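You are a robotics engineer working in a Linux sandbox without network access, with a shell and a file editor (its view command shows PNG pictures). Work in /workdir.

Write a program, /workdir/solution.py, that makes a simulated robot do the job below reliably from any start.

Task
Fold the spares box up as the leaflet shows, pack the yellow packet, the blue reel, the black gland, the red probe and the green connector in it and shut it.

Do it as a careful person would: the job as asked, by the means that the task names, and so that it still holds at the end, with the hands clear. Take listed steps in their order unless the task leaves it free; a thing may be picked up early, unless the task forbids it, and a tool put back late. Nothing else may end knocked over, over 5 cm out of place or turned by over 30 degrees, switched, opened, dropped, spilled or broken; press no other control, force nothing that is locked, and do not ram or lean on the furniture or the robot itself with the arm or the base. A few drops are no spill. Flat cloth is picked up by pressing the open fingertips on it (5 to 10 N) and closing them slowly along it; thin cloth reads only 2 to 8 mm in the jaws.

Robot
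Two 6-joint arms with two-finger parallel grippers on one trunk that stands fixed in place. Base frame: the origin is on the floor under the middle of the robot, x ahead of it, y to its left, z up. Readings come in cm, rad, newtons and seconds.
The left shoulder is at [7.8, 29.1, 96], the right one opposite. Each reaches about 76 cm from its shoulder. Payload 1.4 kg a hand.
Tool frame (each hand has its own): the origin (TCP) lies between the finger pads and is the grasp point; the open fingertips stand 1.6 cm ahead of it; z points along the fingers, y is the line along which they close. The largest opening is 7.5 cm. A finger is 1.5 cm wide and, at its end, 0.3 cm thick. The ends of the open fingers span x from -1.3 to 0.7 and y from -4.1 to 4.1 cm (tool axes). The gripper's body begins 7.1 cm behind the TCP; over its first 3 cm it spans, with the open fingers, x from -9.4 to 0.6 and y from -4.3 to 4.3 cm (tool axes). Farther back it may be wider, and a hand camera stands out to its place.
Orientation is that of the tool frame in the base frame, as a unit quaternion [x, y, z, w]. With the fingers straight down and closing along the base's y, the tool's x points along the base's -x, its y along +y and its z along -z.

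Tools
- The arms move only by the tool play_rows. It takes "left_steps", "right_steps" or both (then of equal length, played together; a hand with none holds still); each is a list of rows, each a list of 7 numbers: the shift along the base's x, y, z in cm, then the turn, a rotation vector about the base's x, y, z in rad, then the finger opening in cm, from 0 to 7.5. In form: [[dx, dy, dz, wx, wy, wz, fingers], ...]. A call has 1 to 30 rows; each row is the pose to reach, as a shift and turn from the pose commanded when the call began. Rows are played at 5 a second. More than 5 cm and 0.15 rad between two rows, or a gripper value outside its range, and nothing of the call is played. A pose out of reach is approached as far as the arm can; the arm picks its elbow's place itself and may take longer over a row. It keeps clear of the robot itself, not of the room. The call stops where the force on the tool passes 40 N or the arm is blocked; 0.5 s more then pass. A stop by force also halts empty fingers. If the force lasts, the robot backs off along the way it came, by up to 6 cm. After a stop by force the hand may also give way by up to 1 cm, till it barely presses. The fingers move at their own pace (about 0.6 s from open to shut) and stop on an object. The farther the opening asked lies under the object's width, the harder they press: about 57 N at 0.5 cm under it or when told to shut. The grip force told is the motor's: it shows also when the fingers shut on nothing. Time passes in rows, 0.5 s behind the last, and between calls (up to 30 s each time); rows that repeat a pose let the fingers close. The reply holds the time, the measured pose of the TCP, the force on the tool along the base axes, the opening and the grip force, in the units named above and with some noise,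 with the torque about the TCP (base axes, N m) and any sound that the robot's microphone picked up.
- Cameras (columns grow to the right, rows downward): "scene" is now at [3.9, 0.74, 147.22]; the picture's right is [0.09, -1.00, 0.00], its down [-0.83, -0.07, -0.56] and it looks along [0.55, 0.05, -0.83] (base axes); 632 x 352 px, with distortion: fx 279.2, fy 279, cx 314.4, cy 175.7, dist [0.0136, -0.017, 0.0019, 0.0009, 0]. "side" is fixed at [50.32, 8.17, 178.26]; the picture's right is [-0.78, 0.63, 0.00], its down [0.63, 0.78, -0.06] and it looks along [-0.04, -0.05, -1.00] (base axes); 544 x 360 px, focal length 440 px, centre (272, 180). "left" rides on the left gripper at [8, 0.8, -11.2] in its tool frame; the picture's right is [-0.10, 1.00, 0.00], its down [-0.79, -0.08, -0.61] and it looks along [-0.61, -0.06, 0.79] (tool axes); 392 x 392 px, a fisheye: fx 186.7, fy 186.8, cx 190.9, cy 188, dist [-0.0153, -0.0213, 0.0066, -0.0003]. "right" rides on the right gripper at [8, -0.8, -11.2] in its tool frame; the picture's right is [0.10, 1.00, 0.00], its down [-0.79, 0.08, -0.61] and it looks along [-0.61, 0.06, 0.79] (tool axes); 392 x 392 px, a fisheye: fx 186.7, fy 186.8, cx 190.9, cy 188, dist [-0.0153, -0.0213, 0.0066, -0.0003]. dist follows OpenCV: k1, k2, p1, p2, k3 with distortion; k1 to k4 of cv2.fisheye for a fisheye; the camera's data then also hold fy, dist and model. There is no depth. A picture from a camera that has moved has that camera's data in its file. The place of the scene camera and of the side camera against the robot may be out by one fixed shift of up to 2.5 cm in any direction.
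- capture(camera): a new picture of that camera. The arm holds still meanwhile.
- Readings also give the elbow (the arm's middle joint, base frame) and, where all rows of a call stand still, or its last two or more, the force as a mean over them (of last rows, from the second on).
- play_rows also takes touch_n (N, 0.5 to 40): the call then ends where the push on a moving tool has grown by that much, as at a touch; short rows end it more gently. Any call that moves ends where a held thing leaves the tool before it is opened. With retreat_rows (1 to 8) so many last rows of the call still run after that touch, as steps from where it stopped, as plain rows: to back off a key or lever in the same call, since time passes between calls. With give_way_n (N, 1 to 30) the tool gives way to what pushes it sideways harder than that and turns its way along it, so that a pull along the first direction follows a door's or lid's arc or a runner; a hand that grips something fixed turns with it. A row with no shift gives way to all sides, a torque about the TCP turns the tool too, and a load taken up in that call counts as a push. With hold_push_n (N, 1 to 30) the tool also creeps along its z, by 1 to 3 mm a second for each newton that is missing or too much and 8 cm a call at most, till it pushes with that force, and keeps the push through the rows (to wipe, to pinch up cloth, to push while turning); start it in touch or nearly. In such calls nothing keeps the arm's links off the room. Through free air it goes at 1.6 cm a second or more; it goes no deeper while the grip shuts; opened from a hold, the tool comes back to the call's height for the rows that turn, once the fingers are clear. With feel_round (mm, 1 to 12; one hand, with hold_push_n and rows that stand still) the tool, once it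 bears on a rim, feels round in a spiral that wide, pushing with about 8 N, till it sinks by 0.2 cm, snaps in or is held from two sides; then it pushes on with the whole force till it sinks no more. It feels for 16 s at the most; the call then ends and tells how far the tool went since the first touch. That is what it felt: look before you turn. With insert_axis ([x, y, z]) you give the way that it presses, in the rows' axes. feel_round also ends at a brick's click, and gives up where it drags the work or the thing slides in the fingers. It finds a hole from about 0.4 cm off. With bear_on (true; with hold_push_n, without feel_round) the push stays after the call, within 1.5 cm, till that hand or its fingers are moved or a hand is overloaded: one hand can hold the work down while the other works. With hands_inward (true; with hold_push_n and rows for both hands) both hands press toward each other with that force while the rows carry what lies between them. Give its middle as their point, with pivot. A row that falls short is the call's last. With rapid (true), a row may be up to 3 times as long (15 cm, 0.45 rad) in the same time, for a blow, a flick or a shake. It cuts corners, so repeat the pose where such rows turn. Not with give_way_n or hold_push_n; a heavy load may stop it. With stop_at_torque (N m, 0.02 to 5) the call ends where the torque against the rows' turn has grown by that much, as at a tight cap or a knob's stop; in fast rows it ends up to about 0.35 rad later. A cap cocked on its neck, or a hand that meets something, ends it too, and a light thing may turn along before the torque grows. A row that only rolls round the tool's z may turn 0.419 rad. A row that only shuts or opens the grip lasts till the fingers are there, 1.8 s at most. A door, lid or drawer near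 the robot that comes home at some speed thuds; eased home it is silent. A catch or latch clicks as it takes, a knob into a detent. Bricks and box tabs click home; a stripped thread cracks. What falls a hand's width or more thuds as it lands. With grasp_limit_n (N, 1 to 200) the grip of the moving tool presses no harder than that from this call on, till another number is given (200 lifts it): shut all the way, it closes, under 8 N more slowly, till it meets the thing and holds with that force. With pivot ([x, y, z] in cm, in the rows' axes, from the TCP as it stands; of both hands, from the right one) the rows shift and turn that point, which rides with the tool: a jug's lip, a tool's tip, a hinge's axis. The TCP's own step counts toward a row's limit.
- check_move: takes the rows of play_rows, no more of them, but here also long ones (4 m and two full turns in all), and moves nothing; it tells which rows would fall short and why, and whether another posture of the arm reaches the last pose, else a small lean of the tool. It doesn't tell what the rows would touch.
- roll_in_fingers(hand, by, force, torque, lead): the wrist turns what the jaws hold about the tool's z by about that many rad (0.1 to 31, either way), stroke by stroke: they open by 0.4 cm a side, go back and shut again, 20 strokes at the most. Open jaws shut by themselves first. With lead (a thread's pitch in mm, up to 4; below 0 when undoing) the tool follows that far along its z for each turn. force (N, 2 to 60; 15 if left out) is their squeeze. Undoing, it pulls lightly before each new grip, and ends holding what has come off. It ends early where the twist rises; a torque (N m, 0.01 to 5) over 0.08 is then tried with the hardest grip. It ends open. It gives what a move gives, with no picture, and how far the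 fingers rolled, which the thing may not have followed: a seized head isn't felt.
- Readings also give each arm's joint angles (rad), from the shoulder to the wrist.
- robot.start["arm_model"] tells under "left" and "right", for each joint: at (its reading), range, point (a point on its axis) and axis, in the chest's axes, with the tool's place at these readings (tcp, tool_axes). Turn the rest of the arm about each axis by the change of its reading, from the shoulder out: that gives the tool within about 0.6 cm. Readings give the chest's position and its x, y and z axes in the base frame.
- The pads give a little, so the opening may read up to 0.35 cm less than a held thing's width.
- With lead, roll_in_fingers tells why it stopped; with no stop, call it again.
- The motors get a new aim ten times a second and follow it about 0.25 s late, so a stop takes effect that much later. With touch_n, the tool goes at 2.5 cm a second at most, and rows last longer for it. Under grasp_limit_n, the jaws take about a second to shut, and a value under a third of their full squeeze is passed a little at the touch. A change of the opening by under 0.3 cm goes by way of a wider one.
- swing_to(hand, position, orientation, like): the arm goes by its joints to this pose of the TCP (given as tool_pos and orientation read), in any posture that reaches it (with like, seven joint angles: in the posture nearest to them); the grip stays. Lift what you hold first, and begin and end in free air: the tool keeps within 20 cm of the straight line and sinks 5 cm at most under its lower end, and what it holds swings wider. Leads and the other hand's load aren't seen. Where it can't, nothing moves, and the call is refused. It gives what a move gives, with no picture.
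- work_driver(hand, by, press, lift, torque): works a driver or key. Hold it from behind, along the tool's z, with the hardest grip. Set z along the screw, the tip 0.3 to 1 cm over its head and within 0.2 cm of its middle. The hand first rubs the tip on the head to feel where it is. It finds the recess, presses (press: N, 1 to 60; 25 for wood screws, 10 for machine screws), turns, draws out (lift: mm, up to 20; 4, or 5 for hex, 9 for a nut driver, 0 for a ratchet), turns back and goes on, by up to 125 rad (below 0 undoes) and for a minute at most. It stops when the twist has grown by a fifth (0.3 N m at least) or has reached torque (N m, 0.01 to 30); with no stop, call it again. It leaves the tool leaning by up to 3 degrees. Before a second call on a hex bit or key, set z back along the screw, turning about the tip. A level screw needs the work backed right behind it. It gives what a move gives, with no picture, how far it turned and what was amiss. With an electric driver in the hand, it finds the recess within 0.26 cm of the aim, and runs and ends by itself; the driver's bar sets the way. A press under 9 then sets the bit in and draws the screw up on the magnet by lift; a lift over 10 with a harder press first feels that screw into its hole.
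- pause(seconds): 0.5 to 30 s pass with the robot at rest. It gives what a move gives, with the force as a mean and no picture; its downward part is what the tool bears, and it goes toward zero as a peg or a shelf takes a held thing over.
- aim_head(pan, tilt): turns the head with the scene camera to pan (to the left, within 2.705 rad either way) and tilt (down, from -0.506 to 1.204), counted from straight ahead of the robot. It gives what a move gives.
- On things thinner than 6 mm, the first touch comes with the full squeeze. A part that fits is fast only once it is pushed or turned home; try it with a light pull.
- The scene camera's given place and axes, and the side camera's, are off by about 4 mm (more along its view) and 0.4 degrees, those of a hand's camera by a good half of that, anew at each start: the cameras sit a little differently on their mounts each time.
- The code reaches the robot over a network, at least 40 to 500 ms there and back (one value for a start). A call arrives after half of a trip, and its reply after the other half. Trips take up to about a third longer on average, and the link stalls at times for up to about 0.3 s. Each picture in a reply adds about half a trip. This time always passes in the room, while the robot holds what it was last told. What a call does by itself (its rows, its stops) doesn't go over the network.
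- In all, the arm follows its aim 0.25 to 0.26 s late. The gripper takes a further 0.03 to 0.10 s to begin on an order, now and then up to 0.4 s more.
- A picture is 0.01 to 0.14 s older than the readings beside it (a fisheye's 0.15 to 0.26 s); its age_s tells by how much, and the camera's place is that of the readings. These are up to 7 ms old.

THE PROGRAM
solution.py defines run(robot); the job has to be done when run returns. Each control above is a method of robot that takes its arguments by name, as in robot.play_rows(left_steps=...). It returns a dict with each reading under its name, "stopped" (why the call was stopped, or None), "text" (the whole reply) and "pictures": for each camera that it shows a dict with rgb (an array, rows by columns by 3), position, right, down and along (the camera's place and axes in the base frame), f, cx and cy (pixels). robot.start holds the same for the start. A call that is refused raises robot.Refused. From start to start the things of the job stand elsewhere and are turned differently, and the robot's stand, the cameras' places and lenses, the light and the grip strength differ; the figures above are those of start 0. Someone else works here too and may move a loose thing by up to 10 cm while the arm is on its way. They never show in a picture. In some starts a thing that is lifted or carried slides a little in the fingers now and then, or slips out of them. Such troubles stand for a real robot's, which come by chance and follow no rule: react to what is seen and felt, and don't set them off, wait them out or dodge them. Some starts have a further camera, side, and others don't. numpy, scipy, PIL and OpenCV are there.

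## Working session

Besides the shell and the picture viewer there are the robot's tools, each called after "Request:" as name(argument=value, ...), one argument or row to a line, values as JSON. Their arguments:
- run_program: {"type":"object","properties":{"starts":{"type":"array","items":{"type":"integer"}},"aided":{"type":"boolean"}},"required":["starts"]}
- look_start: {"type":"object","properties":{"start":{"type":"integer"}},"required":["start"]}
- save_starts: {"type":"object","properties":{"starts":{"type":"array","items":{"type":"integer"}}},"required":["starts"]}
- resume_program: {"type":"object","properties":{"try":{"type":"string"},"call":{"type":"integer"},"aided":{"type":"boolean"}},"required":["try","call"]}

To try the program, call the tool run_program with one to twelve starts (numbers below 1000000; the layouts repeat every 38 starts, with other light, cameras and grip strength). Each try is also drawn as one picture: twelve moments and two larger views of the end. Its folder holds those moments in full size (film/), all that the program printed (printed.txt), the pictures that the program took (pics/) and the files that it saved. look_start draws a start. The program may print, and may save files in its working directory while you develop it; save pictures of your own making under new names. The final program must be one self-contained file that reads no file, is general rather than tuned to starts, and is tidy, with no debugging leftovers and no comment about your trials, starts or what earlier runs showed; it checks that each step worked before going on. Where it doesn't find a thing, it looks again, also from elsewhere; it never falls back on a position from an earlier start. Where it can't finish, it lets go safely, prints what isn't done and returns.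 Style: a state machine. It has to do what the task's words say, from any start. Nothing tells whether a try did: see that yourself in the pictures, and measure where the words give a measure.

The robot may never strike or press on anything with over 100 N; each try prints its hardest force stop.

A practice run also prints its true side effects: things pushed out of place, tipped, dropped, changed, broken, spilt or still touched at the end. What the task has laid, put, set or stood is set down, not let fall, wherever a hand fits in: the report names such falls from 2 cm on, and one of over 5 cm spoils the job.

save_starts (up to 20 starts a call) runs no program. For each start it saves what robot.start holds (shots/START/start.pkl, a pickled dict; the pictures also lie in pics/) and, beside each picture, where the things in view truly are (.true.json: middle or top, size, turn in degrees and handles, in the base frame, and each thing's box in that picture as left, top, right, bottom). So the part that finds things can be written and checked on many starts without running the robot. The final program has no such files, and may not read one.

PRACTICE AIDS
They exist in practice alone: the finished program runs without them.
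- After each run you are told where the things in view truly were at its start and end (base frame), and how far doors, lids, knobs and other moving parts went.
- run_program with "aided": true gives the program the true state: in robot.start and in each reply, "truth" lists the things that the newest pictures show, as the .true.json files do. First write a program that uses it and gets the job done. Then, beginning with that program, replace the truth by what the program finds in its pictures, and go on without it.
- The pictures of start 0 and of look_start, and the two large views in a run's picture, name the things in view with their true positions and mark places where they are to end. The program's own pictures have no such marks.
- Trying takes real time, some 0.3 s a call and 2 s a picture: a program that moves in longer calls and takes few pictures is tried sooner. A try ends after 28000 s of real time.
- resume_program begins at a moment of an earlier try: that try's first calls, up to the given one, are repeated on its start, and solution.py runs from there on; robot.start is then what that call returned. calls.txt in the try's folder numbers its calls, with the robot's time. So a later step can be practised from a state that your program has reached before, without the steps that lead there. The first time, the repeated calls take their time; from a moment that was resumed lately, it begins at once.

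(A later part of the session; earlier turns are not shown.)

```bash
cd /workdir && cat p/8_job.py
```

```text
# ------------------------------------------------------------------ the job

class State(Enum):
    SURVEY = 'finding the box and the parts'
    CLEAR = 'making room for the box'
    SIDES = 'folding up the sides'
    EARS = 'folding in the ears'
    FRONT = 'rolling over the front wall'
    WINGS = 'folding in the wings and the flap'
    LID = 'raising the lid'
    PACK = 'packing the parts'
    SHUT = 'shutting the box'
    DONE = 'done'
    RECOVER = 'backing off'
    GIVE_UP = 'giving up'


# The angles at which the hinges should come to rest while the box stands open.
OPEN = ({name: 86 if 'side' in name else 101 if 'wing' in name else 92 for name in HINGES} |
        {'front wall': 90, 'wall top': 84, 'inner wall': 96, 'back wall': 38, 'lid': 10, 'flap': 60})
STEEP = 58      # a wing that stands flatter than this would jam between the fingers if it were pinched over
# Where the box is best worked on: x, y, its turn, and how far its middle keeps from the leaflet and the table's edge.
STANDS = {'far side': (38.5, 5, 8, 19.5, 6), 'near edge': (38.5, 5, 8, 15.5, 10.3), 'near side': (38.5, 5, 8, 15.5, 6),
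          'square': (40, 0, 0, 16.5, 6), 'front': (40, 0, 0, 14.5, 6), 'lid': (40, 0, 0, 15, 10)}
# Spots round the flat blank that the fingers need as well.
FINGER_ROOM = np.vstack([lattice((-5, 0, 5), (-21,), (0,)), lattice((-15.8, 15.8), (-5, -2, 2, 5), (0,)),
                         lattice((-14.3, 14.3), (18, 21, 23), (0,)), lattice((-3, 0, 3), (31.8,), (0,))])


def wished(*names):
    return {name: OPEN[name] for name in names}


def corners(part, place):
    half = vec(*part.size) / 2
    return apply(place, part.body * (1, 1, 0) if part.round else lattice((-half[0], 0, half[0]), (-half[1], half[1]), (0,)))


class Job:
    """A state machine. Each state's handler does one thing, looks at the result and names the next state."""

    def __init__(self, robot):
        self.rig = Rig(robot)
        self.bench = Bench(self.rig)
        self.hands = None
        self.tries = Counter()
        self.unpacked = list(PARTS)
        self.grips = {part: [] for part in PARTS}   # the grips tried on each part where it lies now
        self.state = self.step = State.SURVEY   # the step is the last state that was part of the job proper
        self.trouble = None

    def run(self):
        while self.state is not State.DONE:
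            if self.state not in (State.RECOVER, State.GIVE_UP):
                self.step = self.state
            try:
                self.state = getattr(self, self.state.name.lower())()
            except Stopped:
                self.state = State.RECOVER
            except Stuck as trouble:
                self.state, self.trouble = State.GIVE_UP, trouble

    def may(self, what, limit):
        """Counts a try and tells whether it is within the limit."""
        self.tries[what] += 1
        return self.tries[what] <= limit

    def must(self, what, limit):
        if not self.may(what, limit):
            raise Stuck(f'{what} failed')

    @property
    def angles(self):
        return self.bench.box.angles

    @property
    def lid_slope(self):
        return self.angles['back wall'] + self.angles['lid']

    def free_hands(self):
        """Lifts both hands off the work and sets down what they carry where it came from."""
        self.tries['blocked'] += 1
        arms, again = self.rig.arms[::(-1) ** self.tries['blocked']], self.tries['blocked'] > 1
        if not again and (holder := next((arm for arm in arms if arm.pressing), None)):
            # The box has to be held down while the other hand comes off it.
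            arms = holder.other, holder
            holder.follow(holder.pressing, step=1)
        for arm in arms:
            if not arm.load and not arm.pressing:
                arm.grip(WIDE if self.step in (State.EARS, State.FRONT) else min(WIDE, arm.gap + 1.5), hold=2)
            arm.rise(4 * again * unit((arm.chain.shoulder - arm.reading()[:3, 3]) * (1, 1, 0)))
        for arm in self.rig.arms:
            if arm.load:
                self.hands.put(arm, arm.load)

    def recover(self):
        """Frees the hands after a move was cut short, and looks at what has come of it."""
        self.must('backing off', 40)
        self.free_hands()
        if self.step is not State.SURVEY:
            self.bench.look()
        self.tries['blocked'] = 0
        return self.step

    def give_up(self):
        steps = list(State)
        undone = [state.value for state in steps[steps.index(self.step):steps.index(State.DONE)]]
        print(f'Stopped because {self.trouble}. Not done: {", ".join(undone)}.')
        if self.unpacked:
            print(f'Not packed: {", ".join(part.name for part in self.unpacked)}.')
        for _ in range(3):
            with suppress(Stopped):
                self.free_hands()
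                self.bench.overview()
                break
        return State.DONE

    def survey(self):
        bench = self.bench
        self.must('the calibration', 4)
        if not bench.calibrate(bench.find_blank()):
            return State.SURVEY
        self.hands = Hands(bench)
        bench.map_table(bench.overview())
        bench.find_parts(PARTS)
        bench.map_table(bench.overview())
        return State.CLEAR

    def work_pose(self, stand):
        bench, sense = self.bench, self.hands.sense
        x, y, yaw, behind, before = STANDS[stand]
        return table_pose(max(min(x, bench.leaflet - behind), bench.front_edge + before),
                          min(y * sense, bench.left_edge - 29 + 9 * sense), 90 + (90 + yaw) * sense)

    def bring(self, stand, crease=(0, 0, 0)):
        """Drags the box to a stand. A crease that is to be pressed on has to end over the table, or the box would tip."""
        goal = self.work_pose(stand)
        for attempt in range(7):
            change = difference(self.bench.box.pose, goal)
            near = abs(change[0]) < 1.6 and abs(change[1]) < 2.5 and abs(change[5]) < 0.07
            borne = apply(self.bench.box.pose, crease)[0] > self.bench.front_edge + 0.5
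            if borne and (near or attempt >= 3):
                return
            if near:
                goal = pose(None, 0.4 * X) @ goal
            with self.bench.working({}):
                self.hands.drag(goal)
        raise Stuck('the box does not stay on the table')

    def arms_for(self, part):
        return sorted(self.rig.arms, key=lambda arm: norm(self.bench.places[part][:3, 3] - arm.chain.shoulder))

    def untried(self, part, grips):
        return [grip for grip in grips if grip not in self.grips[part]]

    def free_spots(self, part, arm, busy, relay):
        """Spots on the table for a part, the best first: clear of the busy points, uncrowded and in easy reach.
        A relay spot lies between the two arms, on the blank too while that is flat."""
        spots, room = PLAN[::3, ::3].reshape(-1, 3), self.bench.room[::3, ::3].ravel()
        others = [self.bench.places[other][:3, 3] for other in self.unpacked if other is not part]
        room = np.minimum(room, cdist(spots, np.reshape(others, (-1, 3))).min(1, initial=99) - 3.5)
        distance = norm((spots - arm.chain.shoulder)[:, :2])
        leeway = np.full(len(spots), 99) if relay and self.step is State.CLEAR else busy.query(spots[:, :2])[0]
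        leeway = leeway - part.size[0] / 2
        cost = (np.maximum(0, 4 - leeway) + 1.5 * np.maximum(0, 6 - room) + 0.3 * np.maximum(0, np.abs(distance - 38) - 10) +
                0.05 * norm(spots - (vec(40, 0, TABLE) if relay else self.bench.places[part][:3, 3])) * (1 + 5 * relay))
        usable = (room > 3.5) & (leeway > 1.7) & (distance < 56)
        return spots[usable][np.argsort(cost[usable])[:120]]

    def set_aside(self, part, busy):
        """Moves a part to a free spot from which it can be packed, or else to where the other hand can take it on."""
        bench, hands, place = self.bench, self.hands, self.bench.places[part]
        around, grips = {'obstacles': bench.box.surface()}, {}
        headings = [heading for heading in range(0, 360, 15) if part.size[0] < 6 or abs(sind(heading)) < 0.8]
        options = sorted(self.untried(part, product(headings, (10, 25, -8, -22, 38, -32, 45, 50))),
                         key=lambda o: abs(o[1] - 8) + (not part.round) * (45 * abs(sind(2 * o[0])) + 20 * abs(sind(o[0]))))
        for arm in self.arms_for(part):
            grips[arm] = arm.choose(partial(hands.grasp, part, place), options, 1, **around)
        for relay, (arm, (grip, margin)) in product((False, True), grips.items()):
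            spots, taker = self.free_spots(part, arm, busy, relay), arm.other if relay else arm
            for spot, skew in product(spots[:len(spots) * (margin > 0.1)], (0, 35, -35, 70, -70, 100, -100)):
                goal = table_pose(*spot[:2], bearing(spot - arm.chain.shoulder) - grip[0] + skew)
                goal[2, 3] += CARD * (norm(around['obstacles'] - spot).min() < 2)
                ways = hands.grasp(part, goal, *grip)
                if arm.margin(ways, **around) > min(margin, 1.2) - 0.1 and self.can_take(taker, part, goal, relay):
                    self.grips[part].append(grip)
                    if hands.pick(arm, part, grip) and hands.put(arm, ways[1]):
                        bench.places[part], self.grips[part] = goal, []
                    bench.find_parts(self.unpacked)
                    return
        arm = self.arms_for(part)[0]
        if not 62 < norm((place[:3, 3] - arm.chain.shoulder)[:2]) < 78:
            raise Stuck(f'the {part.name} is out of reach')
        hands.draw_closer(arm, part)
        bench.find_parts(self.unpacked)

    def can_take(self, arm, part, place, only_take):
        if only_take:
            return any(arm.margin(self.hands.grasp(part, place, heading, 25)) > 1.5 for heading in (0, 180))
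        return self.packing(arm, part, place, 1.4) is not None

    def packing(self, arm, part, place, needed):
        """The grip with which the arm can take a part from that place to its slot, and its pose there; or None."""
        hands = self.hands
        box = self.bench.box if self.step is State.PACK else Box(self.work_pose('lid'), OPEN)
        slot = apply(box.pose, (part.slot[0] * hands.sense, part.slot[1], CARD))
        azimuth = bearing(-hands.own_end(arm) if part.round else -hands.sense * X)

        def goal(heading):
            return pose(box.pose[:3, :3] @ turn(Z, azimuth - heading), slot)

        def plan(*grip):
            return hands.grasp(part, place, *grip) + hands.grasp(part, goal(grip[0]), *grip)

        options = [(heading, tilt) for tilt in (18, 8, 28, 36) for heading in range(0, 360, 45 if part.round else 180)]
        grip, margin = arm.choose(plan, self.untried(part, options), 1.4, obstacles=box.surface())
        return (grip, goal(grip[0])) if margin >= needed else None

    def clear(self):
        """Sets aside each part that lies where the box will go, or that could not be packed from where it lies."""
        bench = self.bench
        blank = Box(np.eye(4)).surface()
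        goals = [self.work_pose(stand) for stand in STANDS]
        path = [blend(bench.box.pose, goal, share) for goal in goals[:2] for share in np.linspace(0, 1, 6)]
        busy = cKDTree(np.vstack([apply(T, blank) for T in path + goals] + [apply(T, FINGER_ROOM) for T in goals])[:, :2])
        for part in PARTS:
            place = bench.places[part]
            in_the_way = busy.query(corners(part, place)[:, :2])[0].min() < 1.1
            if in_the_way or not any(self.packing(arm, part, place, 1) for arm in self.arms_for(part)):
                if self.may(f'setting aside the {part.name}', 5):
                    self.set_aside(part, busy)
                    return State.CLEAR
        bench.look()
        return State.SIDES

    def start_crease(self, arm, name, stand, enough):
        """Gives one more stroke to a panel that lies too flat to be folded over. Tells whether it needed one."""
        angle, failures = max(0, self.angles[name]), self.tries[f'folding the {name}']
        enough = STEEP if failures and 'wing' in name else enough + 5 * failures
        strokes = failures + (4 if enough == STEEP else 2)
        if angle > enough or angle > 15 and self.tries[f'deepening the {name}'] >= strokes:
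            return False
        self.tries[f'deepening the {name}'] += angle > 15
        self.must(f'creasing the {name}', 25)
        self.bring(stand, PANELS[name].hinge)
        with self.bench.working({name: 13 if name == 'wall top' else angle + 18}):
            self.hands.pinch_up(arm, name, angle, self.tries[f'creasing the {name}'] - 1)
        return True

    def sides(self):
        hands, names = self.hands, ('left side', 'right side')[::int(self.hands.sense)]
        creases = zip(('wall top', *names), ('far side', 'far side', 'near edge'), (10.5, 20, 26))
        if any(self.start_crease(hands.front_arm, *crease) for crease in creases):
            return State.SIDES
        for name, arm, stand in zip(names, (hands.front_arm, hands.lid_arm), ('far side', 'near side')):
            if self.angles[name] < 81 and self.may(f'folding the {name}', 3 if self.angles[name] > 76 else 5):
                self.bring(stand)
                with self.bench.working(wished(name) | {ear: -10 for ear in HINGES if PANELS[ear].parent == name}):
                    with hands.holding(arm.other, 9.5 * hands.own_end(arm.other)[1]):
                        hands.push_over(arm, name, 152, 15.5, 14 + 1.3 * self.tries[f'folding the {name}'])
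                return State.SIDES
            if self.angles[name] < 70:
                raise Stuck(f'the {name} does not stay up')
        return State.EARS

    def ears(self):
        hands = self.hands
        for end, arm, y in (('back', hands.lid_arm, -10.5), ('front', hands.front_arm, 4.5)):
            names = [name for name in (f'left {end} ear', f'right {end} ear') if self.angles[name] < 76]
            if names:
                self.must(f'folding in the {end} ears', 4)
                self.bring('square')
                with self.bench.working(wished('left side', 'right side', *names) | {'wall top': 13}):
                    if end == 'front' and self.angles['wall top'] > 24 - 7 * (self.tries['folding in the front ears'] > 1):
                        hands.flatten_front()
                    with hands.holding(arm.other, y):
                        for name in names:
                            hands.fold_ear(arm, name)
                return State.EARS
        return State.FRONT

    def front(self):
        """The wall is locked once both tabs have been heard to click home."""
        hands, locked = self.hands, wished('front wall', 'wall top', 'inner wall')
        standing = self.angles['front wall'] > 78 and self.angles['wall top'] + self.angles['inner wall'] > 160
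        if not standing:
            self.must('rolling over the front wall', 7)
            self.rig.clicks = 0
        elif self.rig.clicks >= 2 or not self.may('driving the tabs home', 7):
            return State.WINGS
        elif self.tries['driving the tabs home'] % 2:
            with self.bench.working(locked):
                hands.press_wall_top()
            return State.FRONT
        self.bring('front')
        with self.bench.working(locked), hands.holding(hands.lid_arm, 4.5):
            if standing:
                hands.straddle_front()
            else:
                hands.roll_front()
            hands.lock_front()
        return State.FRONT

    def wings(self):
        if self.angles['front wall'] < 70:
            return State.FRONT
        hands, names = self.hands, (*('left wing', 'right wing')[::int(self.hands.sense)], 'flap')
        creases = zip(names, ('square', 'lid', 'square'), (21, STEEP, 20))
        if any(self.start_crease(hands.lid_arm, *crease) for crease in creases):
            return State.WINGS
        for name in names:
            # The wings have to drop into the box freely; the flap keeps its spring, which holds the lid shut.
            tries, angle = self.tries[f'folding the {name}'], self.angles[name]
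            if angle >= (45 if name == 'flap' else 93 if tries < 3 else 86 if tries < 5 else STEEP):
                continue
            self.must(f'folding the {name}', 8)
            self.bring('lid' if angle > STEEP else 'square')
            with self.bench.working(wished(name)):
                if angle > STEEP:
                    hands.pinch_over(hands.lid_arm, name)
                elif name == 'flap':
                    with hands.holding(hands.front_arm, 14.5):
                        hands.push_over(hands.lid_arm, name, 104 + 7 * tries, 20)
                else:
                    with hands.holding(hands.front_arm, 9, 22):
                        hands.push_over(hands.lid_arm, name, 165, 15, 12)
            return State.WINGS
        return State.LID

    def lid(self):
        hands = self.hands
        if self.angles['front wall'] < 70:
            return State.FRONT
        if self.lid_slope > (36 if self.tries['raising the lid'] < 4 else 20):
            return State.PACK
        self.must('raising the lid', 7)
        if self.lid_slope < 6:
            self.bring('lid')
        self.rig.headroom = TABLE + 20
        low = self.lid_slope < 16
        hoped = {'back wall': 20, 'lid': 5, 'flap': self.angles['flap']} if low else wished('back wall', 'lid')
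        with self.bench.working(hoped), hands.holding(hands.front_arm, -1, 38):
            if low:
                hands.lift_lid()
            else:
                hands.raise_lid()
        return State.LID

    def inside(self, part, slack):
        """Whether a part lies in the box and, but for that slack, out of the way of the wings and the flap."""
        x, y, _ = apply(inverse(self.bench.box.pose), corners(part, self.bench.places[part])).T
        return np.abs(x).max() < 7.8 + slack and -5.3 - slack < y.min() and y.max() < 7 + slack

    def pack(self):
        if not self.unpacked:
            return State.SHUT
        bench, hands, part = self.bench, self.hands, self.unpacked[0]
        self.must(f'packing the {part.name}', 7)
        for arm in self.arms_for(part):
            if plan := self.packing(arm, part, bench.places[part], 0.5):
                grip, goal = plan
                above, way = hands.grasp(part, goal, *grip)
                self.grips[part].append(grip)
                with bench.working({}):
                    laid = hands.pick(arm, part, grip) and hands.put(arm, way)
                    if laid:
                        bench.places[part], self.grips[part] = goal, []
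                        arm.go(replace(above, gap=None), above, hold=2)
                        bench.locate(part, arm)
                if not laid:
                    bench.find_parts(self.unpacked)
                if self.inside(part, 0 if self.tries[f'packing the {part.name}'] < 3 else 2):
                    self.unpacked.remove(part)
                return State.PACK
        if self.inside(part, 2):
            self.unpacked.remove(part)
        else:
            self.set_aside(part, cKDTree(bench.box.surface()[:, :2]))
        return State.PACK

    def shut(self):
        shut = {'back wall': 88, 'lid': 93, 'flap': 86}
        if self.angles['front wall'] < 70:
            raise Stuck('the front wall has come open')
        if self.lid_slope <= 20:
            return State.LID
        # A flap that is tucked in cannot be seen, but one that has stayed outside would stand off at a flatter slope.
        if self.lid_slope > 163 and self.lid_slope + self.angles['flap'] > 233:
            if self.lid_slope > (176 if self.may('pressing the lid', 2) else 171):
                return State.DONE
            self.must('shutting the lid', 6)
            with self.bench.working(shut):
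                self.hands.press_lid()
            return State.SHUT
        if norm(difference(self.bench.box.pose, self.work_pose('lid'))[:2]) > 16:
            raise Stuck('the box slides away instead of shutting')
        self.must('shutting the lid', 6)
        self.rig.headroom = TABLE + 22
        with self.bench.working(shut):
            self.hands.lower_lid()
            self.hands.tuck_flap()
            self.rig.pause(5)
        return State.SHUT


def run(robot):
    Job(robot).run()
```

```bash
cd /workdir && ls runs | tail -25; ls runs/077_start218; cat runs/077_start218/printed.txt; grep -n "" runs/077_start218/calls.txt | wc -l; head -5 runs/077_start218/calls.txt | cut -c1-300; cat mk.sh; ls x*.py; cat x8.py | head -80
```

```text
075_start195
075_start196
075_start197
075_start198
075_start199
076_start200
076_start201
076_start202
076_start203
076_start204
076_start205
076_start206
076_start207
076_start208
076_start209
077_start210
077_start211
077_start212
077_start213
077_start214
077_start215
077_start216
077_start217
077_start218
077_start219
calls.txt
film
film.png
pics
printed.txt
solution.py
Stopped because rolling over the front wall failed. Not done: rolling over the front wall, folding in the wings and the flap, raising the lid, packing the parts, shutting the box.
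Not packed: yellow packet, blue reel, black gland, red probe, green connector.
541
1 1.2 s aim_head
2 2.3 s play_rows
3 3.2 s swing_to
4 4.3 s play_rows
5 5.2 s swing_to
#!/bin/sh
# mk.sh NAME [extra.py]: snapshot the sources and write a dev solution.py
cd /workdir && ./build.sh && mkdir -p snap/$1 && cp src/final.py snap/$1/ && sed "s#/workdir/src#/workdir/snap/$1#" src/devjob.py > snap/$1/devjob.py
{ echo "import sys; sys.path.insert(0,'/workdir/snap/$1')"; echo "from devjob import *"; [ -n "$2" ] && cat $2; echo "def run(robot): main(robot)"; } > solution.py
x1.py
x2.py
x3.py
x4.py
x5.py
x6.py
x7.py
x8.py
xinj.py
import inspect,textwrap
D.cache=True
Job.sides=lambda s: State.WINGS
Job.lid=lambda s: State.DONE
src=textwrap.dedent(inspect.getsource(Job.wings)).replace("self.angles['front wall'] < 70","False").replace(", 'flap')\n",",)\n")
if START%2: src=src.replace("(21, STEEP","(STEEP, STEEP")
exec(src); Job.wings=wings
```

```bash
cd /workdir && cat p/2_arm.py
```

```text
# ------------------------------------------------------------------ arms

JOINT_LOW = vec(-2.583, -1.536, 0.035, -1.536, 0.035, -2.059)
JOINT_HIGH = vec(1.2, 2.059, 3.054, 1.536, 3.107, 2.059)
SERVO_STIFFNESS = vec(80, 80, 80, 10, 10, 10)                    # N m per rad
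JOINT_FLEX = np.radians([0.15, 0.04, 0.06, 0.48, 0.48, 0.48])    # rad per N m, unseen by the motors
WIDE = 7.5
TIP = vec(0.15, 0, 1.58)


def lattice(xs, ys, zs):
    return np.array(list(product(xs, ys, zs)), float)


# The hand above its fingers, as centres of small balls in the tool frame.
HAND = np.vstack([lattice((-8.4, -6.4, -4.4, -2.4, -0.4), (-3.5, -1.2, 1.2, 3.5), (-8, -10)),
                  lattice((-6.4, -2.4), (-2, 2), (-12, -14.5, -17, -19.5)),
                  lattice((7.5, 9), (-1, 1), (-11, -13)), lattice((0, 2.5, 5), (0,), (-14,)),
                  lattice((-5, -7), (0,), (-5.5,))])
BULK = np.vstack([HAND, lattice((-9, -1), (-5.5, 5.5), (-9, -11))])     # what the robot keeps off its own body
HAND_AND_FINGERS = np.vstack([HAND, lattice((-0.3,), (0,), (1, -1, -3, -5)), lattice((-2.5,), (0,), (-2.5, -5))])


def finger_section(back):
    """The corners of the shut fingers that far behind their tips, from TIP."""
    half = np.interp(back, (0, 1.58, 3.58, 7.1), (0.3, 0.7, 1.3, 2.3))
    slant = np.interp(back, (0, 1.58, 4.1, 5.8, 7.1), (-0.4, -2, -4, -6, -9.5))
    return lattice((0.7, slant), (half, -half), (TIP[2] - back,)) - TIP


FINGERS = np.vstack([finger_section(back) for back in np.arange(0, 7.1, 0.2)])


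@dataclass
class Way:
    """A waypoint: the true tool pose, the opening and the force to exert at a point of the tool."""
    pose: np.ndarray
    gap: float = None
    push: np.ndarray = field(default_factory=lambda: np.zeros(3))
    at: np.ndarray = field(default_factory=TIP.copy)

    @classmethod
    def to(cls, point, R, gap=None, push=(0, 0, 0), at=TIP):
        return cls(pose(R, point - R @ at), gap, np.array(push, float), at)

    def moved(self, shift, gap=None):
        """The same waypoint, shifted and without force."""
        return Way(pose(None, shift) @ self.pose, self.gap if gap is None else gap, at=self.at)

    @property
    def point(self):
        return apply(self.pose, self.at)


class Chain:
    """The kinematics of one arm as its motors see it."""

    def __init__(self, model, side):
        moving = [0, 1, 3, 4, 5, 6]
        chest = pose(None, (0, 0, 96))
        u, _, vt = np.linalg.svd(np.array(model['tool_axes']).T)
        self.side = side
        self.shoulder = vec(6, 30 * side, 96)
        self.zero = np.array(model['at'])[moving]
        self.points = apply(chest, np.array(model['point'])[moving])
        self.axes = unit(np.array(model['axis'])[moving])
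        self.tool = chest @ pose(u @ vt, model['tcp'])

    def forward(self, q):
        """The tool pose and each joint's place and axis."""
        T, points, axes = np.eye(4), [], []
        for point, axis, angle in zip(self.points, self.axes, q - self.zero):
            points.append(apply(T, point))
            axes.append(T[:3, :3] @ axis)
            R = rotation(axis * angle)
            T = T @ pose(R, point - R @ point)
        return T @ self.tool, np.array(points), np.array(axes)

    def backward(self, T):
        """The joint angles for tool poses, how much reach is left over, and where the wrist's two big joints are."""
        x, y, z, p = (T[..., :3, k] for k in range(4))
        wrist = p - 16.63 * z - 4.4 * x - self.shoulder
        azimuth = np.arctan2(wrist[..., 1], wrist[..., 0])
        c, s = np.cos(azimuth), np.sin(azimuth)
        pitch = np.arctan2(-z[..., 2], z[..., 0] * c + z[..., 1] * s)
        pitch = np.where(pitch < -np.pi / 2, pitch + 2 * np.pi, pitch)
        out = np.hypot(wrist[..., 0], wrist[..., 1]) - 2 - 7.4 * np.cos(pitch)
        up = wrist[..., 2] + 7.4 * np.sin(pitch)
        upper, fore, span = 26.4, 25.22, np.hypot(out, up)
        bend = np.arccos(np.clip((span ** 2 - upper ** 2 - fore ** 2) / (2 * upper * fore), -1, 1))
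        shoulder = np.pi / 2 - np.arctan2(up, out) - np.arctan2(fore * np.sin(bend), upper + fore * np.cos(bend))
        elbow = bend + 0.2402
        yaw = np.arcsin(np.clip(z[..., 1] * c - z[..., 0] * s, -1, 1))
        normal = np.stack([np.sin(pitch) * c, np.sin(pitch) * s, np.cos(pitch)], -1)
        roll = np.arctan2((y * normal).sum(-1), -(x * normal).sum(-1))
        q = np.stack([-self.side * azimuth, shoulder, elbow, pitch + np.pi / 2 - shoulder - elbow,
                      np.pi / 2 + self.side * yaw, -self.side * roll], -1)
        from_trunk = np.hypot(np.maximum(0, (out + 2) * c - 9), np.maximum(0, up + 8)) - 4.5
        reach = np.min([upper + fore - span, from_trunk, 15 * np.minimum(q - JOINT_LOW, JOINT_HIGH - q).min(-1)], 0)
        return q, reach, self.shoulder + np.vstack([wrist, np.stack([(out + 2) * c, (out + 2) * s, up], -1)])

    def torques(self, q, loads):
        """The joint torques in N m from loads given as (link, point, force)."""
        _, points, axes = self.forward(q)
        return sum((axes * np.cross(point - points, force)).sum(1) * (np.arange(6) <= link)
                   for link, point, force in loads) / 100

    def flex(self, q, push, at):
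        """How far the links bend under their weight and under a push of the tool."""
        T, points, _ = self.forward(q)
        return JOINT_FLEX * self.torques(q, [(1, points[1:3].mean(0), -14.7 * Z), (2, points[2:4].mean(0), -9.8 * Z),
                                             (3, points[4], -7.8 * Z), (5, apply(T, (-3, 0, -10)), -8.8 * Z),
                                             (5, apply(T, at), -push)])

    def displaced(self, T, q, change):
        return self.forward(q + change)[0] @ inverse(self.forward(q)[0]) @ T


class Arm:
    """One arm, moved in true poses: its calibration, its give and its friction are made up for here."""

    # The likely size of its errors: six joint offsets, the camera's mount, the shoulder's place and tilt.
    ERRORS = np.r_[np.radians([1, 1, 1, 2.5, 2.5, 2.5]), 0.3, 0.3, 0.4, np.radians([0.3] * 3), [1.5] * 3,
                   np.radians([1, 1])]

    def __init__(self, rig, name, side):
        self.rig, self.name, self.side = rig, name, side
        self.chain = Chain(rig.readings['arm_model'][name], side)
        self.set_errors(np.zeros(len(self.ERRORS)))
        self.trim = np.zeros(6)
        self.command, self.opening = self.reading(), min(WIDE, self.gap)
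        self.adrift = True      # the commanded pose is only roughly known
        self.other = None
        self.pressing = None    # the waypoint at which it holds the box down
        self.load = None        # while it carries a part: the waypoint at which it took it

    def set_errors(self, errors):
        shoulder = pose(None, self.chain.shoulder)
        self.offsets, self.mount = errors[:6], nudge(errors[6:12])
        self.base = shoulder @ nudge(np.r_[errors[12:], 0]) @ inverse(shoulder)

    def read(self, what):
        return self.rig.readings[f'{self.name}_{what}']

    @property
    def gap(self):
        return self.read('finger_gap')

    def reading(self):
        return pose(Rotation.from_quat(self.read('orientation')).as_matrix(), self.read('tool_pos'))

    def pose(self, push=np.zeros(3), reading=None):
        """Where the tool truly is."""
        T = self.reading() if reading is None else reading
        q = self.chain.backward(T)[0]
        return self.base @ self.chain.displaced(T, q, self.offsets + self.chain.flex(q, push, TIP))

    def hides(self, eye, point):
        """Whether the hand is in the way from the eye to the point."""
        fingers = [lattice((0,), (side * (self.gap / 2 + 0.3),), (1, -0.5, -2, -3.5, -5)) for side in (1, -1)]
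        rays = apply(self.pose(), np.vstack([HAND, *fingers])) - eye
        sight = unit(point - eye)
        return ((rays @ sight > 8) & (norm(np.cross(rays, sight)) < 1.5)).any()

    def joints(self, T):
        return self.chain.backward(inverse(self.base) @ T)[0]

    def aim(self, way):
        """The pose to command so that the tool comes to the waypoint and pushes as asked."""
        T, q = inverse(self.base) @ way.pose, self.joints(way.pose)
        load = self.chain.torques(q, [(5, apply(T, way.at), way.push)])
        change = self.trim - self.offsets - self.chain.flex(q, way.push, way.at) + load / SERVO_STIFFNESS
        return self.chain.displaced(T, q, change)

    def eased(self, way):
        """The waypoint with no more force than the arm can exert there without being taken for blocked."""
        lag = norm(self.aim(way)[:3, 3] - self.aim(Way(way.pose))[:3, 3])
        return replace(way, push=way.push * min(1, 9 / max(lag, 1)))

    def margin(self, ways, obstacles=np.zeros((0, 3))):
        """The least room left by reach, joint ranges, the robot's body, the things around and the other arm."""
        poses = np.array([way.pose for way in ways])
        _, reach, wrist = self.chain.backward(inverse(self.base) @ poses)
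        if reach.min() < -1:
            return reach.min()
        aims = np.array([self.aim(way) for way in ways])
        pushing, (x, _, z) = self.chain.backward(aims)[1], np.vstack([apply(T, BULK) for T in aims]).T
        hand, whole = (np.vstack([apply(T, points) for T in poses]) for points in (HAND, HAND_AND_FINGERS))
        other = self.other.pose()
        other_hand, other_wrist = apply(other, HAND_AND_FINGERS), self.other.chain.backward(other)[2]
        return min(reach.min(), pushing.min(), np.maximum(x - 17.3, z - 90).min(), self.rig.clearance(hand).min() - 1.5,
                   self.rig.clearance(wrist).min() - 5.5, cdist(whole, other_hand).min() - 2.5,
                   cdist(wrist, other_hand).min() - 6.5, cdist(whole, other_wrist).min() - 6.5,
                   cdist(hand, obstacles).min(initial=99) - 1.8, cdist(wrist, obstacles).min(initial=99) - 6)

    def choose(self, plan, options, enough=1.5, **around):
        """The first option whose waypoints leave enough room, or else the one that leaves most."""
        self.trim = np.zeros(6)
        best, most = None, -np.inf
        for option in options:
            margin = self.margin(plan(*option), **around)
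            if margin > most:
                best, most = option, margin
            if most >= enough:
                break
        return best, most

    def plan(self, plan, options, enough=1.5):
        return plan(*self.choose(plan, options, enough)[0])

    def go(self, *ways, **options):
        return self.rig.move({self: ways}, **options)

    def follow(self, *ways, **options):
        """Goes through the waypoints, even if the card slips from between the fingers on the way."""
        for _ in range(5):
            reached = self.go(*ways, **options)
            if reached is None:
                break
            ways = ways[min(reached + 1, len(ways) - 1):]

    def grip(self, gap, **options):
        """Moves only the fingers."""
        return self.rig.move({self: [Way(None, gap)]}, **options)

    def settle(self, way, limit=0.04):
        self.rig.settle({self: way}, limit)

    def press(self, way):
        """Sets the fingertips down at the waypoint and leaves them pushing."""
        self.travel(way.moved(8 * Z))
        self.settle(way.moved(0.8 * Z))
        self.follow(way.moved(-0.5 * Z), way, step=0.4, hold=1, grasp_limit_n=200)
        self.pressing = way

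    def leave(self, *shifts, step=3):
        """Stops pressing and goes by these shifts from where it is."""
        self.trim, self.pressing = np.zeros(6), None
        self.follow(*map(Way(self.pose()).moved, shifts), step=step)

    def rise(self, shift=(0, 0, 0)):
        self.leave(0.8 * Z, 4 * Z - 4 * self.pose()[:3, 2] + shift)

    def resync(self):
        """Makes the commanded pose known again; for free air."""
        self.command = T = self.reading()
        try:
            self.rig.take(self.rig.robot.swing_to(
                hand=self.name, position=T[:3, 3].tolist(), like=self.read('joint angles'),
                orientation=Rotation.from_matrix(T[:3, :3]).as_quat().tolist()))
            self.adrift = False
        except self.rig.robot.Refused:
            pass

    def aloft(self, T, height):
        """The pose lifted to the height, tilted as far as it takes to stay in reach, and drawn back from the shelf."""
        position = T[:3, 3] + Z * max(0, height - apply(T, TIP)[2])
        axis = np.cross(position - self.chain.shoulder, Z)
        poses = np.array([pose(turn(axis, angle) @ T[:3, :3], position) for angle in range(0, 42, 3)])
        _, reach, wrist = self.chain.backward(inverse(self.base) @ poses)
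        best = np.argmax(np.minimum(np.minimum(reach, 1.2), self.rig.clearance(wrist).reshape(2, -1).min(0) - 5))
        points = np.vstack([apply(poses[best], HAND), wrist[best::len(poses)] + (4, 4, 0)])[:, :2]
        return pose(None, (X + Y) * min(0, (self.rig.shelf - points).max(1).min() - 2)) @ poses[best]

    def route(self, way, height):
        """Waypoints up, across by the joints and down to the goal."""
        self.trim = np.zeros(6)
        start, end = self.aloft(self.pose(), height), self.aloft(way.pose, height)
        first, last = self.joints(start), self.joints(end)
        shares = np.linspace(0, 1, int(np.abs(last - first).max() / 0.18) + 2)[1:-1]
        between = [self.aloft(self.base @ self.chain.forward(first + (last - first) * share)[0], height)
                   for share in shares]
        return [Way(T) for T in (start, *between)] + [Way(end, way.gap), way]

    def travel(self, way, height=None):
        return self.rig.travel({self: way}, height)


class Rig:
    """The robot: its readings, its two arms and its cameras."""

    def __init__(self, robot):
        self.robot, self.readings = robot, dict(robot.start)
        self.arms = self.left, self.right = Arm(self, 'left', 1), Arm(self, 'right', -1)
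        self.left.other, self.right.other = self.right, self.left
        self.head = np.eye(4)
        self.headroom = TABLE + 12      # fingertips at this height pass over all that is on the table
        self.horizon = [0], [np.inf]    # for each y, the x at which the leaflet stands
        self.shelf = vec(999, 999)      # the near corner of what stands beside the table
        self.clicks = 0

    def clearance(self, points):
        """How far these points keep from the robot's body, the table, the leaflet and the shelf."""
        x, y, z = points.T
        return np.min([np.maximum(x - 16, z - 89.5), z - TABLE, np.interp(y, *self.horizon) + 0.2 * (z - TABLE) + 1.5 - x,
                       (self.shelf - points[:, :2]).max(1)], 0)

    def take(self, reply):
        self.readings.update(reply)
        self.clicks += reply.get('heard', '').count('click')
        return reply

    def pause(self, seconds):
        self.take(self.robot.pause(seconds=seconds))

    def view(self, arm=None):
        """A new picture from a hand's camera, or else from the head's."""
        camera = arm.name if arm else 'scene'
        view = View(self.take(self.robot.capture(camera=camera))['pictures'][camera], arm)
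        view.pose = self.camera_pose(view)
        return view

    def camera_pose(self, view):
        if view.arm is None:
            return view.nominal @ self.head
        return view.arm.pose(reading=view.reading) @ view.arm.mount @ inverse(view.reading) @ view.nominal

    def travel(self, goals, height=None):
        routes = {}
        for arm, way in goals.items():
            routes[arm] = arm.route(way, height or self.headroom)
            if arm.adrift:
                arm.go(routes[arm][0], hold=1)
                arm.resync()
        slipped = self.move(routes, step=4)
        for arm, way in goals.items():
            if slipped is None and way.point[2] < TABLE + 16 and norm(apply(arm.pose(), way.at) - way.point) > 5:
                raise Stopped('the hand did not get there')
        return slipped

    def settle(self, goals, limit):
        """Goes to waypoints and trims away what friction and unforeseen forces leave, by up to that many rad."""
        paths = {arm: [way] for arm, way in goals.items()}
        self.move(paths, hold=1)
        for _ in range(4):
            poses = {arm: arm.pose(way.push) for arm, way in goals.items()}
            if all(norm(apply(poses[arm], way.at) - way.point) < 0.15 and norm(difference(poses[arm], way.pose)[3:]) < 0.02
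                   for arm, way in goals.items()):
                break
            for arm, way in goals.items():
                arm.trim = np.clip(arm.trim + 0.8 * (arm.joints(way.pose) - arm.joints(poses[arm])), -limit, limit)
            self.move(paths, hold=1)

    @staticmethod
    def rows(paths, first, step, ramp, hold):
        """Cuts paths, from that waypoint on, into rows short enough to be played.
        Each row has its waypoint's number and each arm's pose and opening."""
        rows, now = [], {arm: (arm.command, arm.opening) for arm in paths}
        for number in range(first, max(len(path) for path in paths.values())):
            goal, count = {}, 1
            for arm, path in paths.items():
                way, (T, gap) = path[min(number, len(path) - 1)], now[arm]
                goal[arm] = (T if way.pose is None else arm.aim(way), gap if way.gap is None else way.gap)
                change = difference(T, goal[arm][0])
                count = max(count, norm(change[:3]) / step, norm(change[3:]) / 0.135,
                            ramp * abs(goal[arm][1] - gap) / 0.9)
            for share in np.linspace(0, 1, int(np.ceil(count)) + 1)[1:]:
                row = {}
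                for arm in paths:
                    gap = now[arm][1] + (goal[arm][1] - now[arm][1]) * (share if ramp else 1)
                    last = rows[-1][1][arm][1] if rows else arm.opening
                    # A very small change of the opening would go by way of a wider one.
                    row[arm] = (blend(now[arm][0], goal[arm][0], share), last if abs(gap - last) < 0.33 else gap)
                rows.append((number, row))
            now = goal
        return rows + rows[-1:] * hold

    def play(self, rows, options):
        """Plays rows in one call and keeps track of what is commanded.
        Returns the waypoint at which the call ended early, or None."""
        steps = {f'{arm.name}_steps': [[*difference(arm.command, row[arm][0]).tolist(), float(np.clip(row[arm][1], 0, WIDE))]
                                       for _, row in rows] for arm in rows[0][1]}
        reply = self.take(self.robot.play_rows(**steps, **options))
        short = {arm: text for key, text in reply.items() for arm in rows[0][1] if arm.name in key and 'reach' in key}
        ends = [int(number) for text in (reply['stopped'] or '', *short.values()) for number in re.findall(r'row (\d+)', text)]
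        end = min(ends + [len(rows)]) - 1
        for arm, (T, gap) in rows[end][1].items():
            if arm in short:
                before = rows[end - 1][1][arm][0] if end else arm.command
                missing = float((re.findall(r'short by ([\d.]+) cm', short[arm]) or [0])[0])
                T, arm.adrift = blend(T, before, min(1, missing / (norm(difference(T, before)[:3]) + 0.01))), True
            arm.command, arm.opening = T, gap
        if reply['stopped']:
            for arm in self.arms:
                arm.command, arm.adrift = arm.reading(), True
        return rows[end][0] if short or reply['stopped'] else None

    def move(self, paths, step=3.0, hold=0, ramp=False, **options):
        """Plays the arms' paths together, leaving out waypoints that are out of reach. Returns the number of the
        waypoint at which a held thing left the fingers, or None; raises Stopped when a hand ran into something."""
        rows = self.rows(paths, 0, step, ramp, hold)
        while rows:
            ended = self.play(rows[:30], options)
            if stop := self.readings['stopped']:
                if 'left the tool' not in stop:
                    raise Stopped(stop)
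                for arm in self.arms:
                    if arm.pressing and arm not in paths:
                        arm.follow(arm.pressing, step=1)
                return ended
            rows = rows[30:] if ended is None else self.rows(paths, ended + 1, step, ramp, hold)
        return None
```

```bash
cd /workdir && cat seq.py; sed -n 200,330p runs/077_start218/calls.txt | cut -c1-100 | tr '\n' ';'; ls runs/077_start218/film; ls runs/077_start218/pics | grep png | tr '\n' ' '
```

```text
import sys,glob,re,os
from PIL import Image,ImageDraw
run,s=sys.argv[1:3]; t0,t1=map(float,sys.argv[3:5]); cams=sys.argv[5].split(',')
d=f'runs/{run}_start{s}'
calls=[l.split() for l in open(d+'/calls.txt')]
TS=[float(c[1]) for c in calls if c[3]=='capture']
num=lambda f:int(f.split('/')[-1].split('_')[0])
fs=[f for f in sorted(glob.glob(d+'/pics/*.png'),key=lambda f:(num(f),os.path.getmtime(f))) if num(f)]
print(len(TS),len(fs),'pauses',[c[1] for c in calls if c[3]=='pause'])
ims=[]
for f,t in zip(fs[::-1],TS[::-1]):
    if t0<=t<=t1 and any(c in f.split('/')[-1] for c in cams):
        im=Image.open(f).convert('RGB')
        im=(im.crop((80,40,310,250)) if 'scene' not in f else im.crop((245,120,425,284))).resize((276,252))
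        ImageDraw.Draw(im).text((3,3),f'{num(f)} {t:.0f}s',fill=(255,0,0)); ims.insert(0,im)
w,h=ims[0].size; c=6 if len(cams)>1 else 5
o=Image.new('RGB',(w*c,h*((len(ims)+c-1)//c)))
for i,im in enumerate(ims): o.paste(im,(w*(i%c),h*(i//c)))
o.save(f'v/seq_{run}_{s}.png')
200 387.2 s capture;201 387.5 s capture;202 387.8 s capture;203 391.0 s play_rows;204 391.9 s play_rows;205 393.0 s play_rows;206 394.1 s play_rows;207 395.8 s play_rows;208 398.8 s play_rows;209 400.7 s play_rows;210 404.2 s play_rows;211 405.1 s play_rows;212 408.1 s play_rows;213 410.9 s play_rows;214 414.0 s play_rows;215 414.1 s capture;216 414.4 s capture;217 414.7 s capture;218 418.1 s play_rows;219 419.0 s play_rows;220 420.1 s play_rows;221 421.2 s play_rows;222 422.4 s play_rows;223 423.5 s play_rows;224 424.6 s play_rows;225 426.3 s play_rows;226 429.0 s play_rows;227 430.7 s play_rows;228 434.8 s play_rows;229 435.7 s play_rows;230 438.2 s play_rows;231 440.7 s play_rows;232 443.8 s play_rows;233 444.0 s capture;234 444.3 s capture;235 444.6 s capture;236 448.0 s play_rows;237 449.0 s play_rows;238 450.1 s play_rows;239 451.2 s play_rows;240 452.8 s play_rows;241 455.5 s play_rows;242 457.0 s play_rows;243 461.2 s play_rows;244 462.1 s play_rows;245 464.6 s play_rows;246 467.1 s play_rows;247 470.6 s play_rows;248 470.8 s capture;249 471.1 s capture;250 471.4 s capture;251 474.8 s play_rows;252 475.7 s play_rows;253 476.8 s play_rows;254 477.9 s play_rows;255 479.6 s play_rows;256 482.7 s play_rows;257 484.2 s play_rows;258 487.3 s play_rows;259 488.9 s play_rows;260 491.5 s play_rows;261 494.2 s play_rows;262 497.3 s play_rows;263 497.5 s capture;264 497.8 s capture;265 498.1 s capture;266 502.4 s play_rows;267 503.3 s play_rows;268 504.4 s play_rows;269 505.5 s play_rows;270 507.2 s play_rows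;271 509.7 s play_rows;272 511.8 s play_rows;273 515.3 s play_rows;274 516.8 s play_rows;275 519.2 s play_rows;276 521.8 s play_rows;277 525.3 s play_rows;278 525.5 s capture;279 525.8 s capture;280 526.1 s capture;281 529.9 s play_rows;282 530.8 s play_rows;283 531.9 s play_rows;284 533.0 s play_rows;285 534.5 s play_rows;286 536.7 s play_rows;287 538.2 s play_rows;288 539.0 s play_rows;289 541.6 s play_rows;290 544.1 s play_rows;291 547.3 s play_rows;292 547.5 s capture;293 547.8 s capture;294 548.1 s capture;295 551.3 s play_rows;296 552.8 s play_rows;297 553.9 s play_rows;298 555.0 s play_rows;299 561.1 s play_rows;300 566.1 s play_rows;301 567.6 s play_rows;302 568.7 s play_rows;303 575.2 s play_rows;304 583.9 s pause;305 587.8 s play_rows;306 589.8 s play_rows;307 593.1 s play_rows;308 593.3 s capture;309 593.6 s capture;310 593.9 s capture;311 597.0 s play_rows;312 598.5 s play_rows;313 599.6 s play_rows;314 604.9 s play_rows;315 608.6 s play_rows;316 610.1 s play_rows;317 611.2 s play_rows;318 612.4 s play_rows;319 618.3 s play_rows;320 627.1 s pause;321 630.2 s play_rows;322 632.1 s play_rows;323 635.5 s play_rows;324 635.7 s capture;325 635.9 s capture;326 636.2 s capture;327 640.2 s play_rows;328 643.7 s play_rows;329 644.8 s play_rows;330 647.3 s play_rows;00_0s.png
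01_71s.png
02_154s.png
03_204s.png
04_331s.png
05_444s.png
06_526s.png
07_662s.png
08_851s.png
09_956s.png
10_1058s.png
11_1113s.png
000_left.png 000_right.png 000_scene.png 000_side.png 008_scene.png 012_left.png 016_left.png 020_left.png 024_left.png 028_left.png 032_left.png 035_left.png 040_left.png 043_left.png 047_left.png 051_left.png 055_left.png 058_scene.png 061_right.png 065_right.png 069_right.png 073_right.png 078_right.png 082_right.png 085_right.png 089_right.png 092_right.png 096_right.png 099_right.png 103_right.png 105_scene.png 116_scene.png 124_scene.png 126_scene.png 128_scene.png 131_scene.png 134_left.png 149_scene.png 153_right.png 168_scene.png 172_right.png 186_scene.png 189_scene.png 190_left.png 191_right.png 203_scene.png 204_left.png 205_right.png 217_scene.png 218_left.png 219_right.png 233_scene.png 234_left.png 235_right.png 249_scene.png 250_left.png 251_right.png 268_scene.png 269_left.png 270_right.png 284_scene.png 285_left.png 286_right.png 300_scene.png 301_left.png 302_right.png 316_scene.png 317_left.png 318_right.png 330_scene.png 331_left.png 332_right.png 347_scene.png 348_left.png 349_right.png 364_scene.png 365_left.png 366_right.png 377_scene.png 378_left.png 379_right.png 399_scene.png 400_left.png 401_right.png 422_scene.png 423_left.png 424_right.png 437_scene.png 438_left.png 439_right.png 456_scene.png 457_left.png 458_right.png 475_scene.png 476_left.png 477_right.png 488_scene.png 489_left.png 490_right.png 507_scene.png 508_left.png 509_right.png 526_scene.png 527_left.png 528_right.png 536_scene.png 537_left.png 538_right.png 556_scene.png 557_left.png 558_right.png 575_scene.png 576_left.png 577_right.png 583_scene.png 
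```

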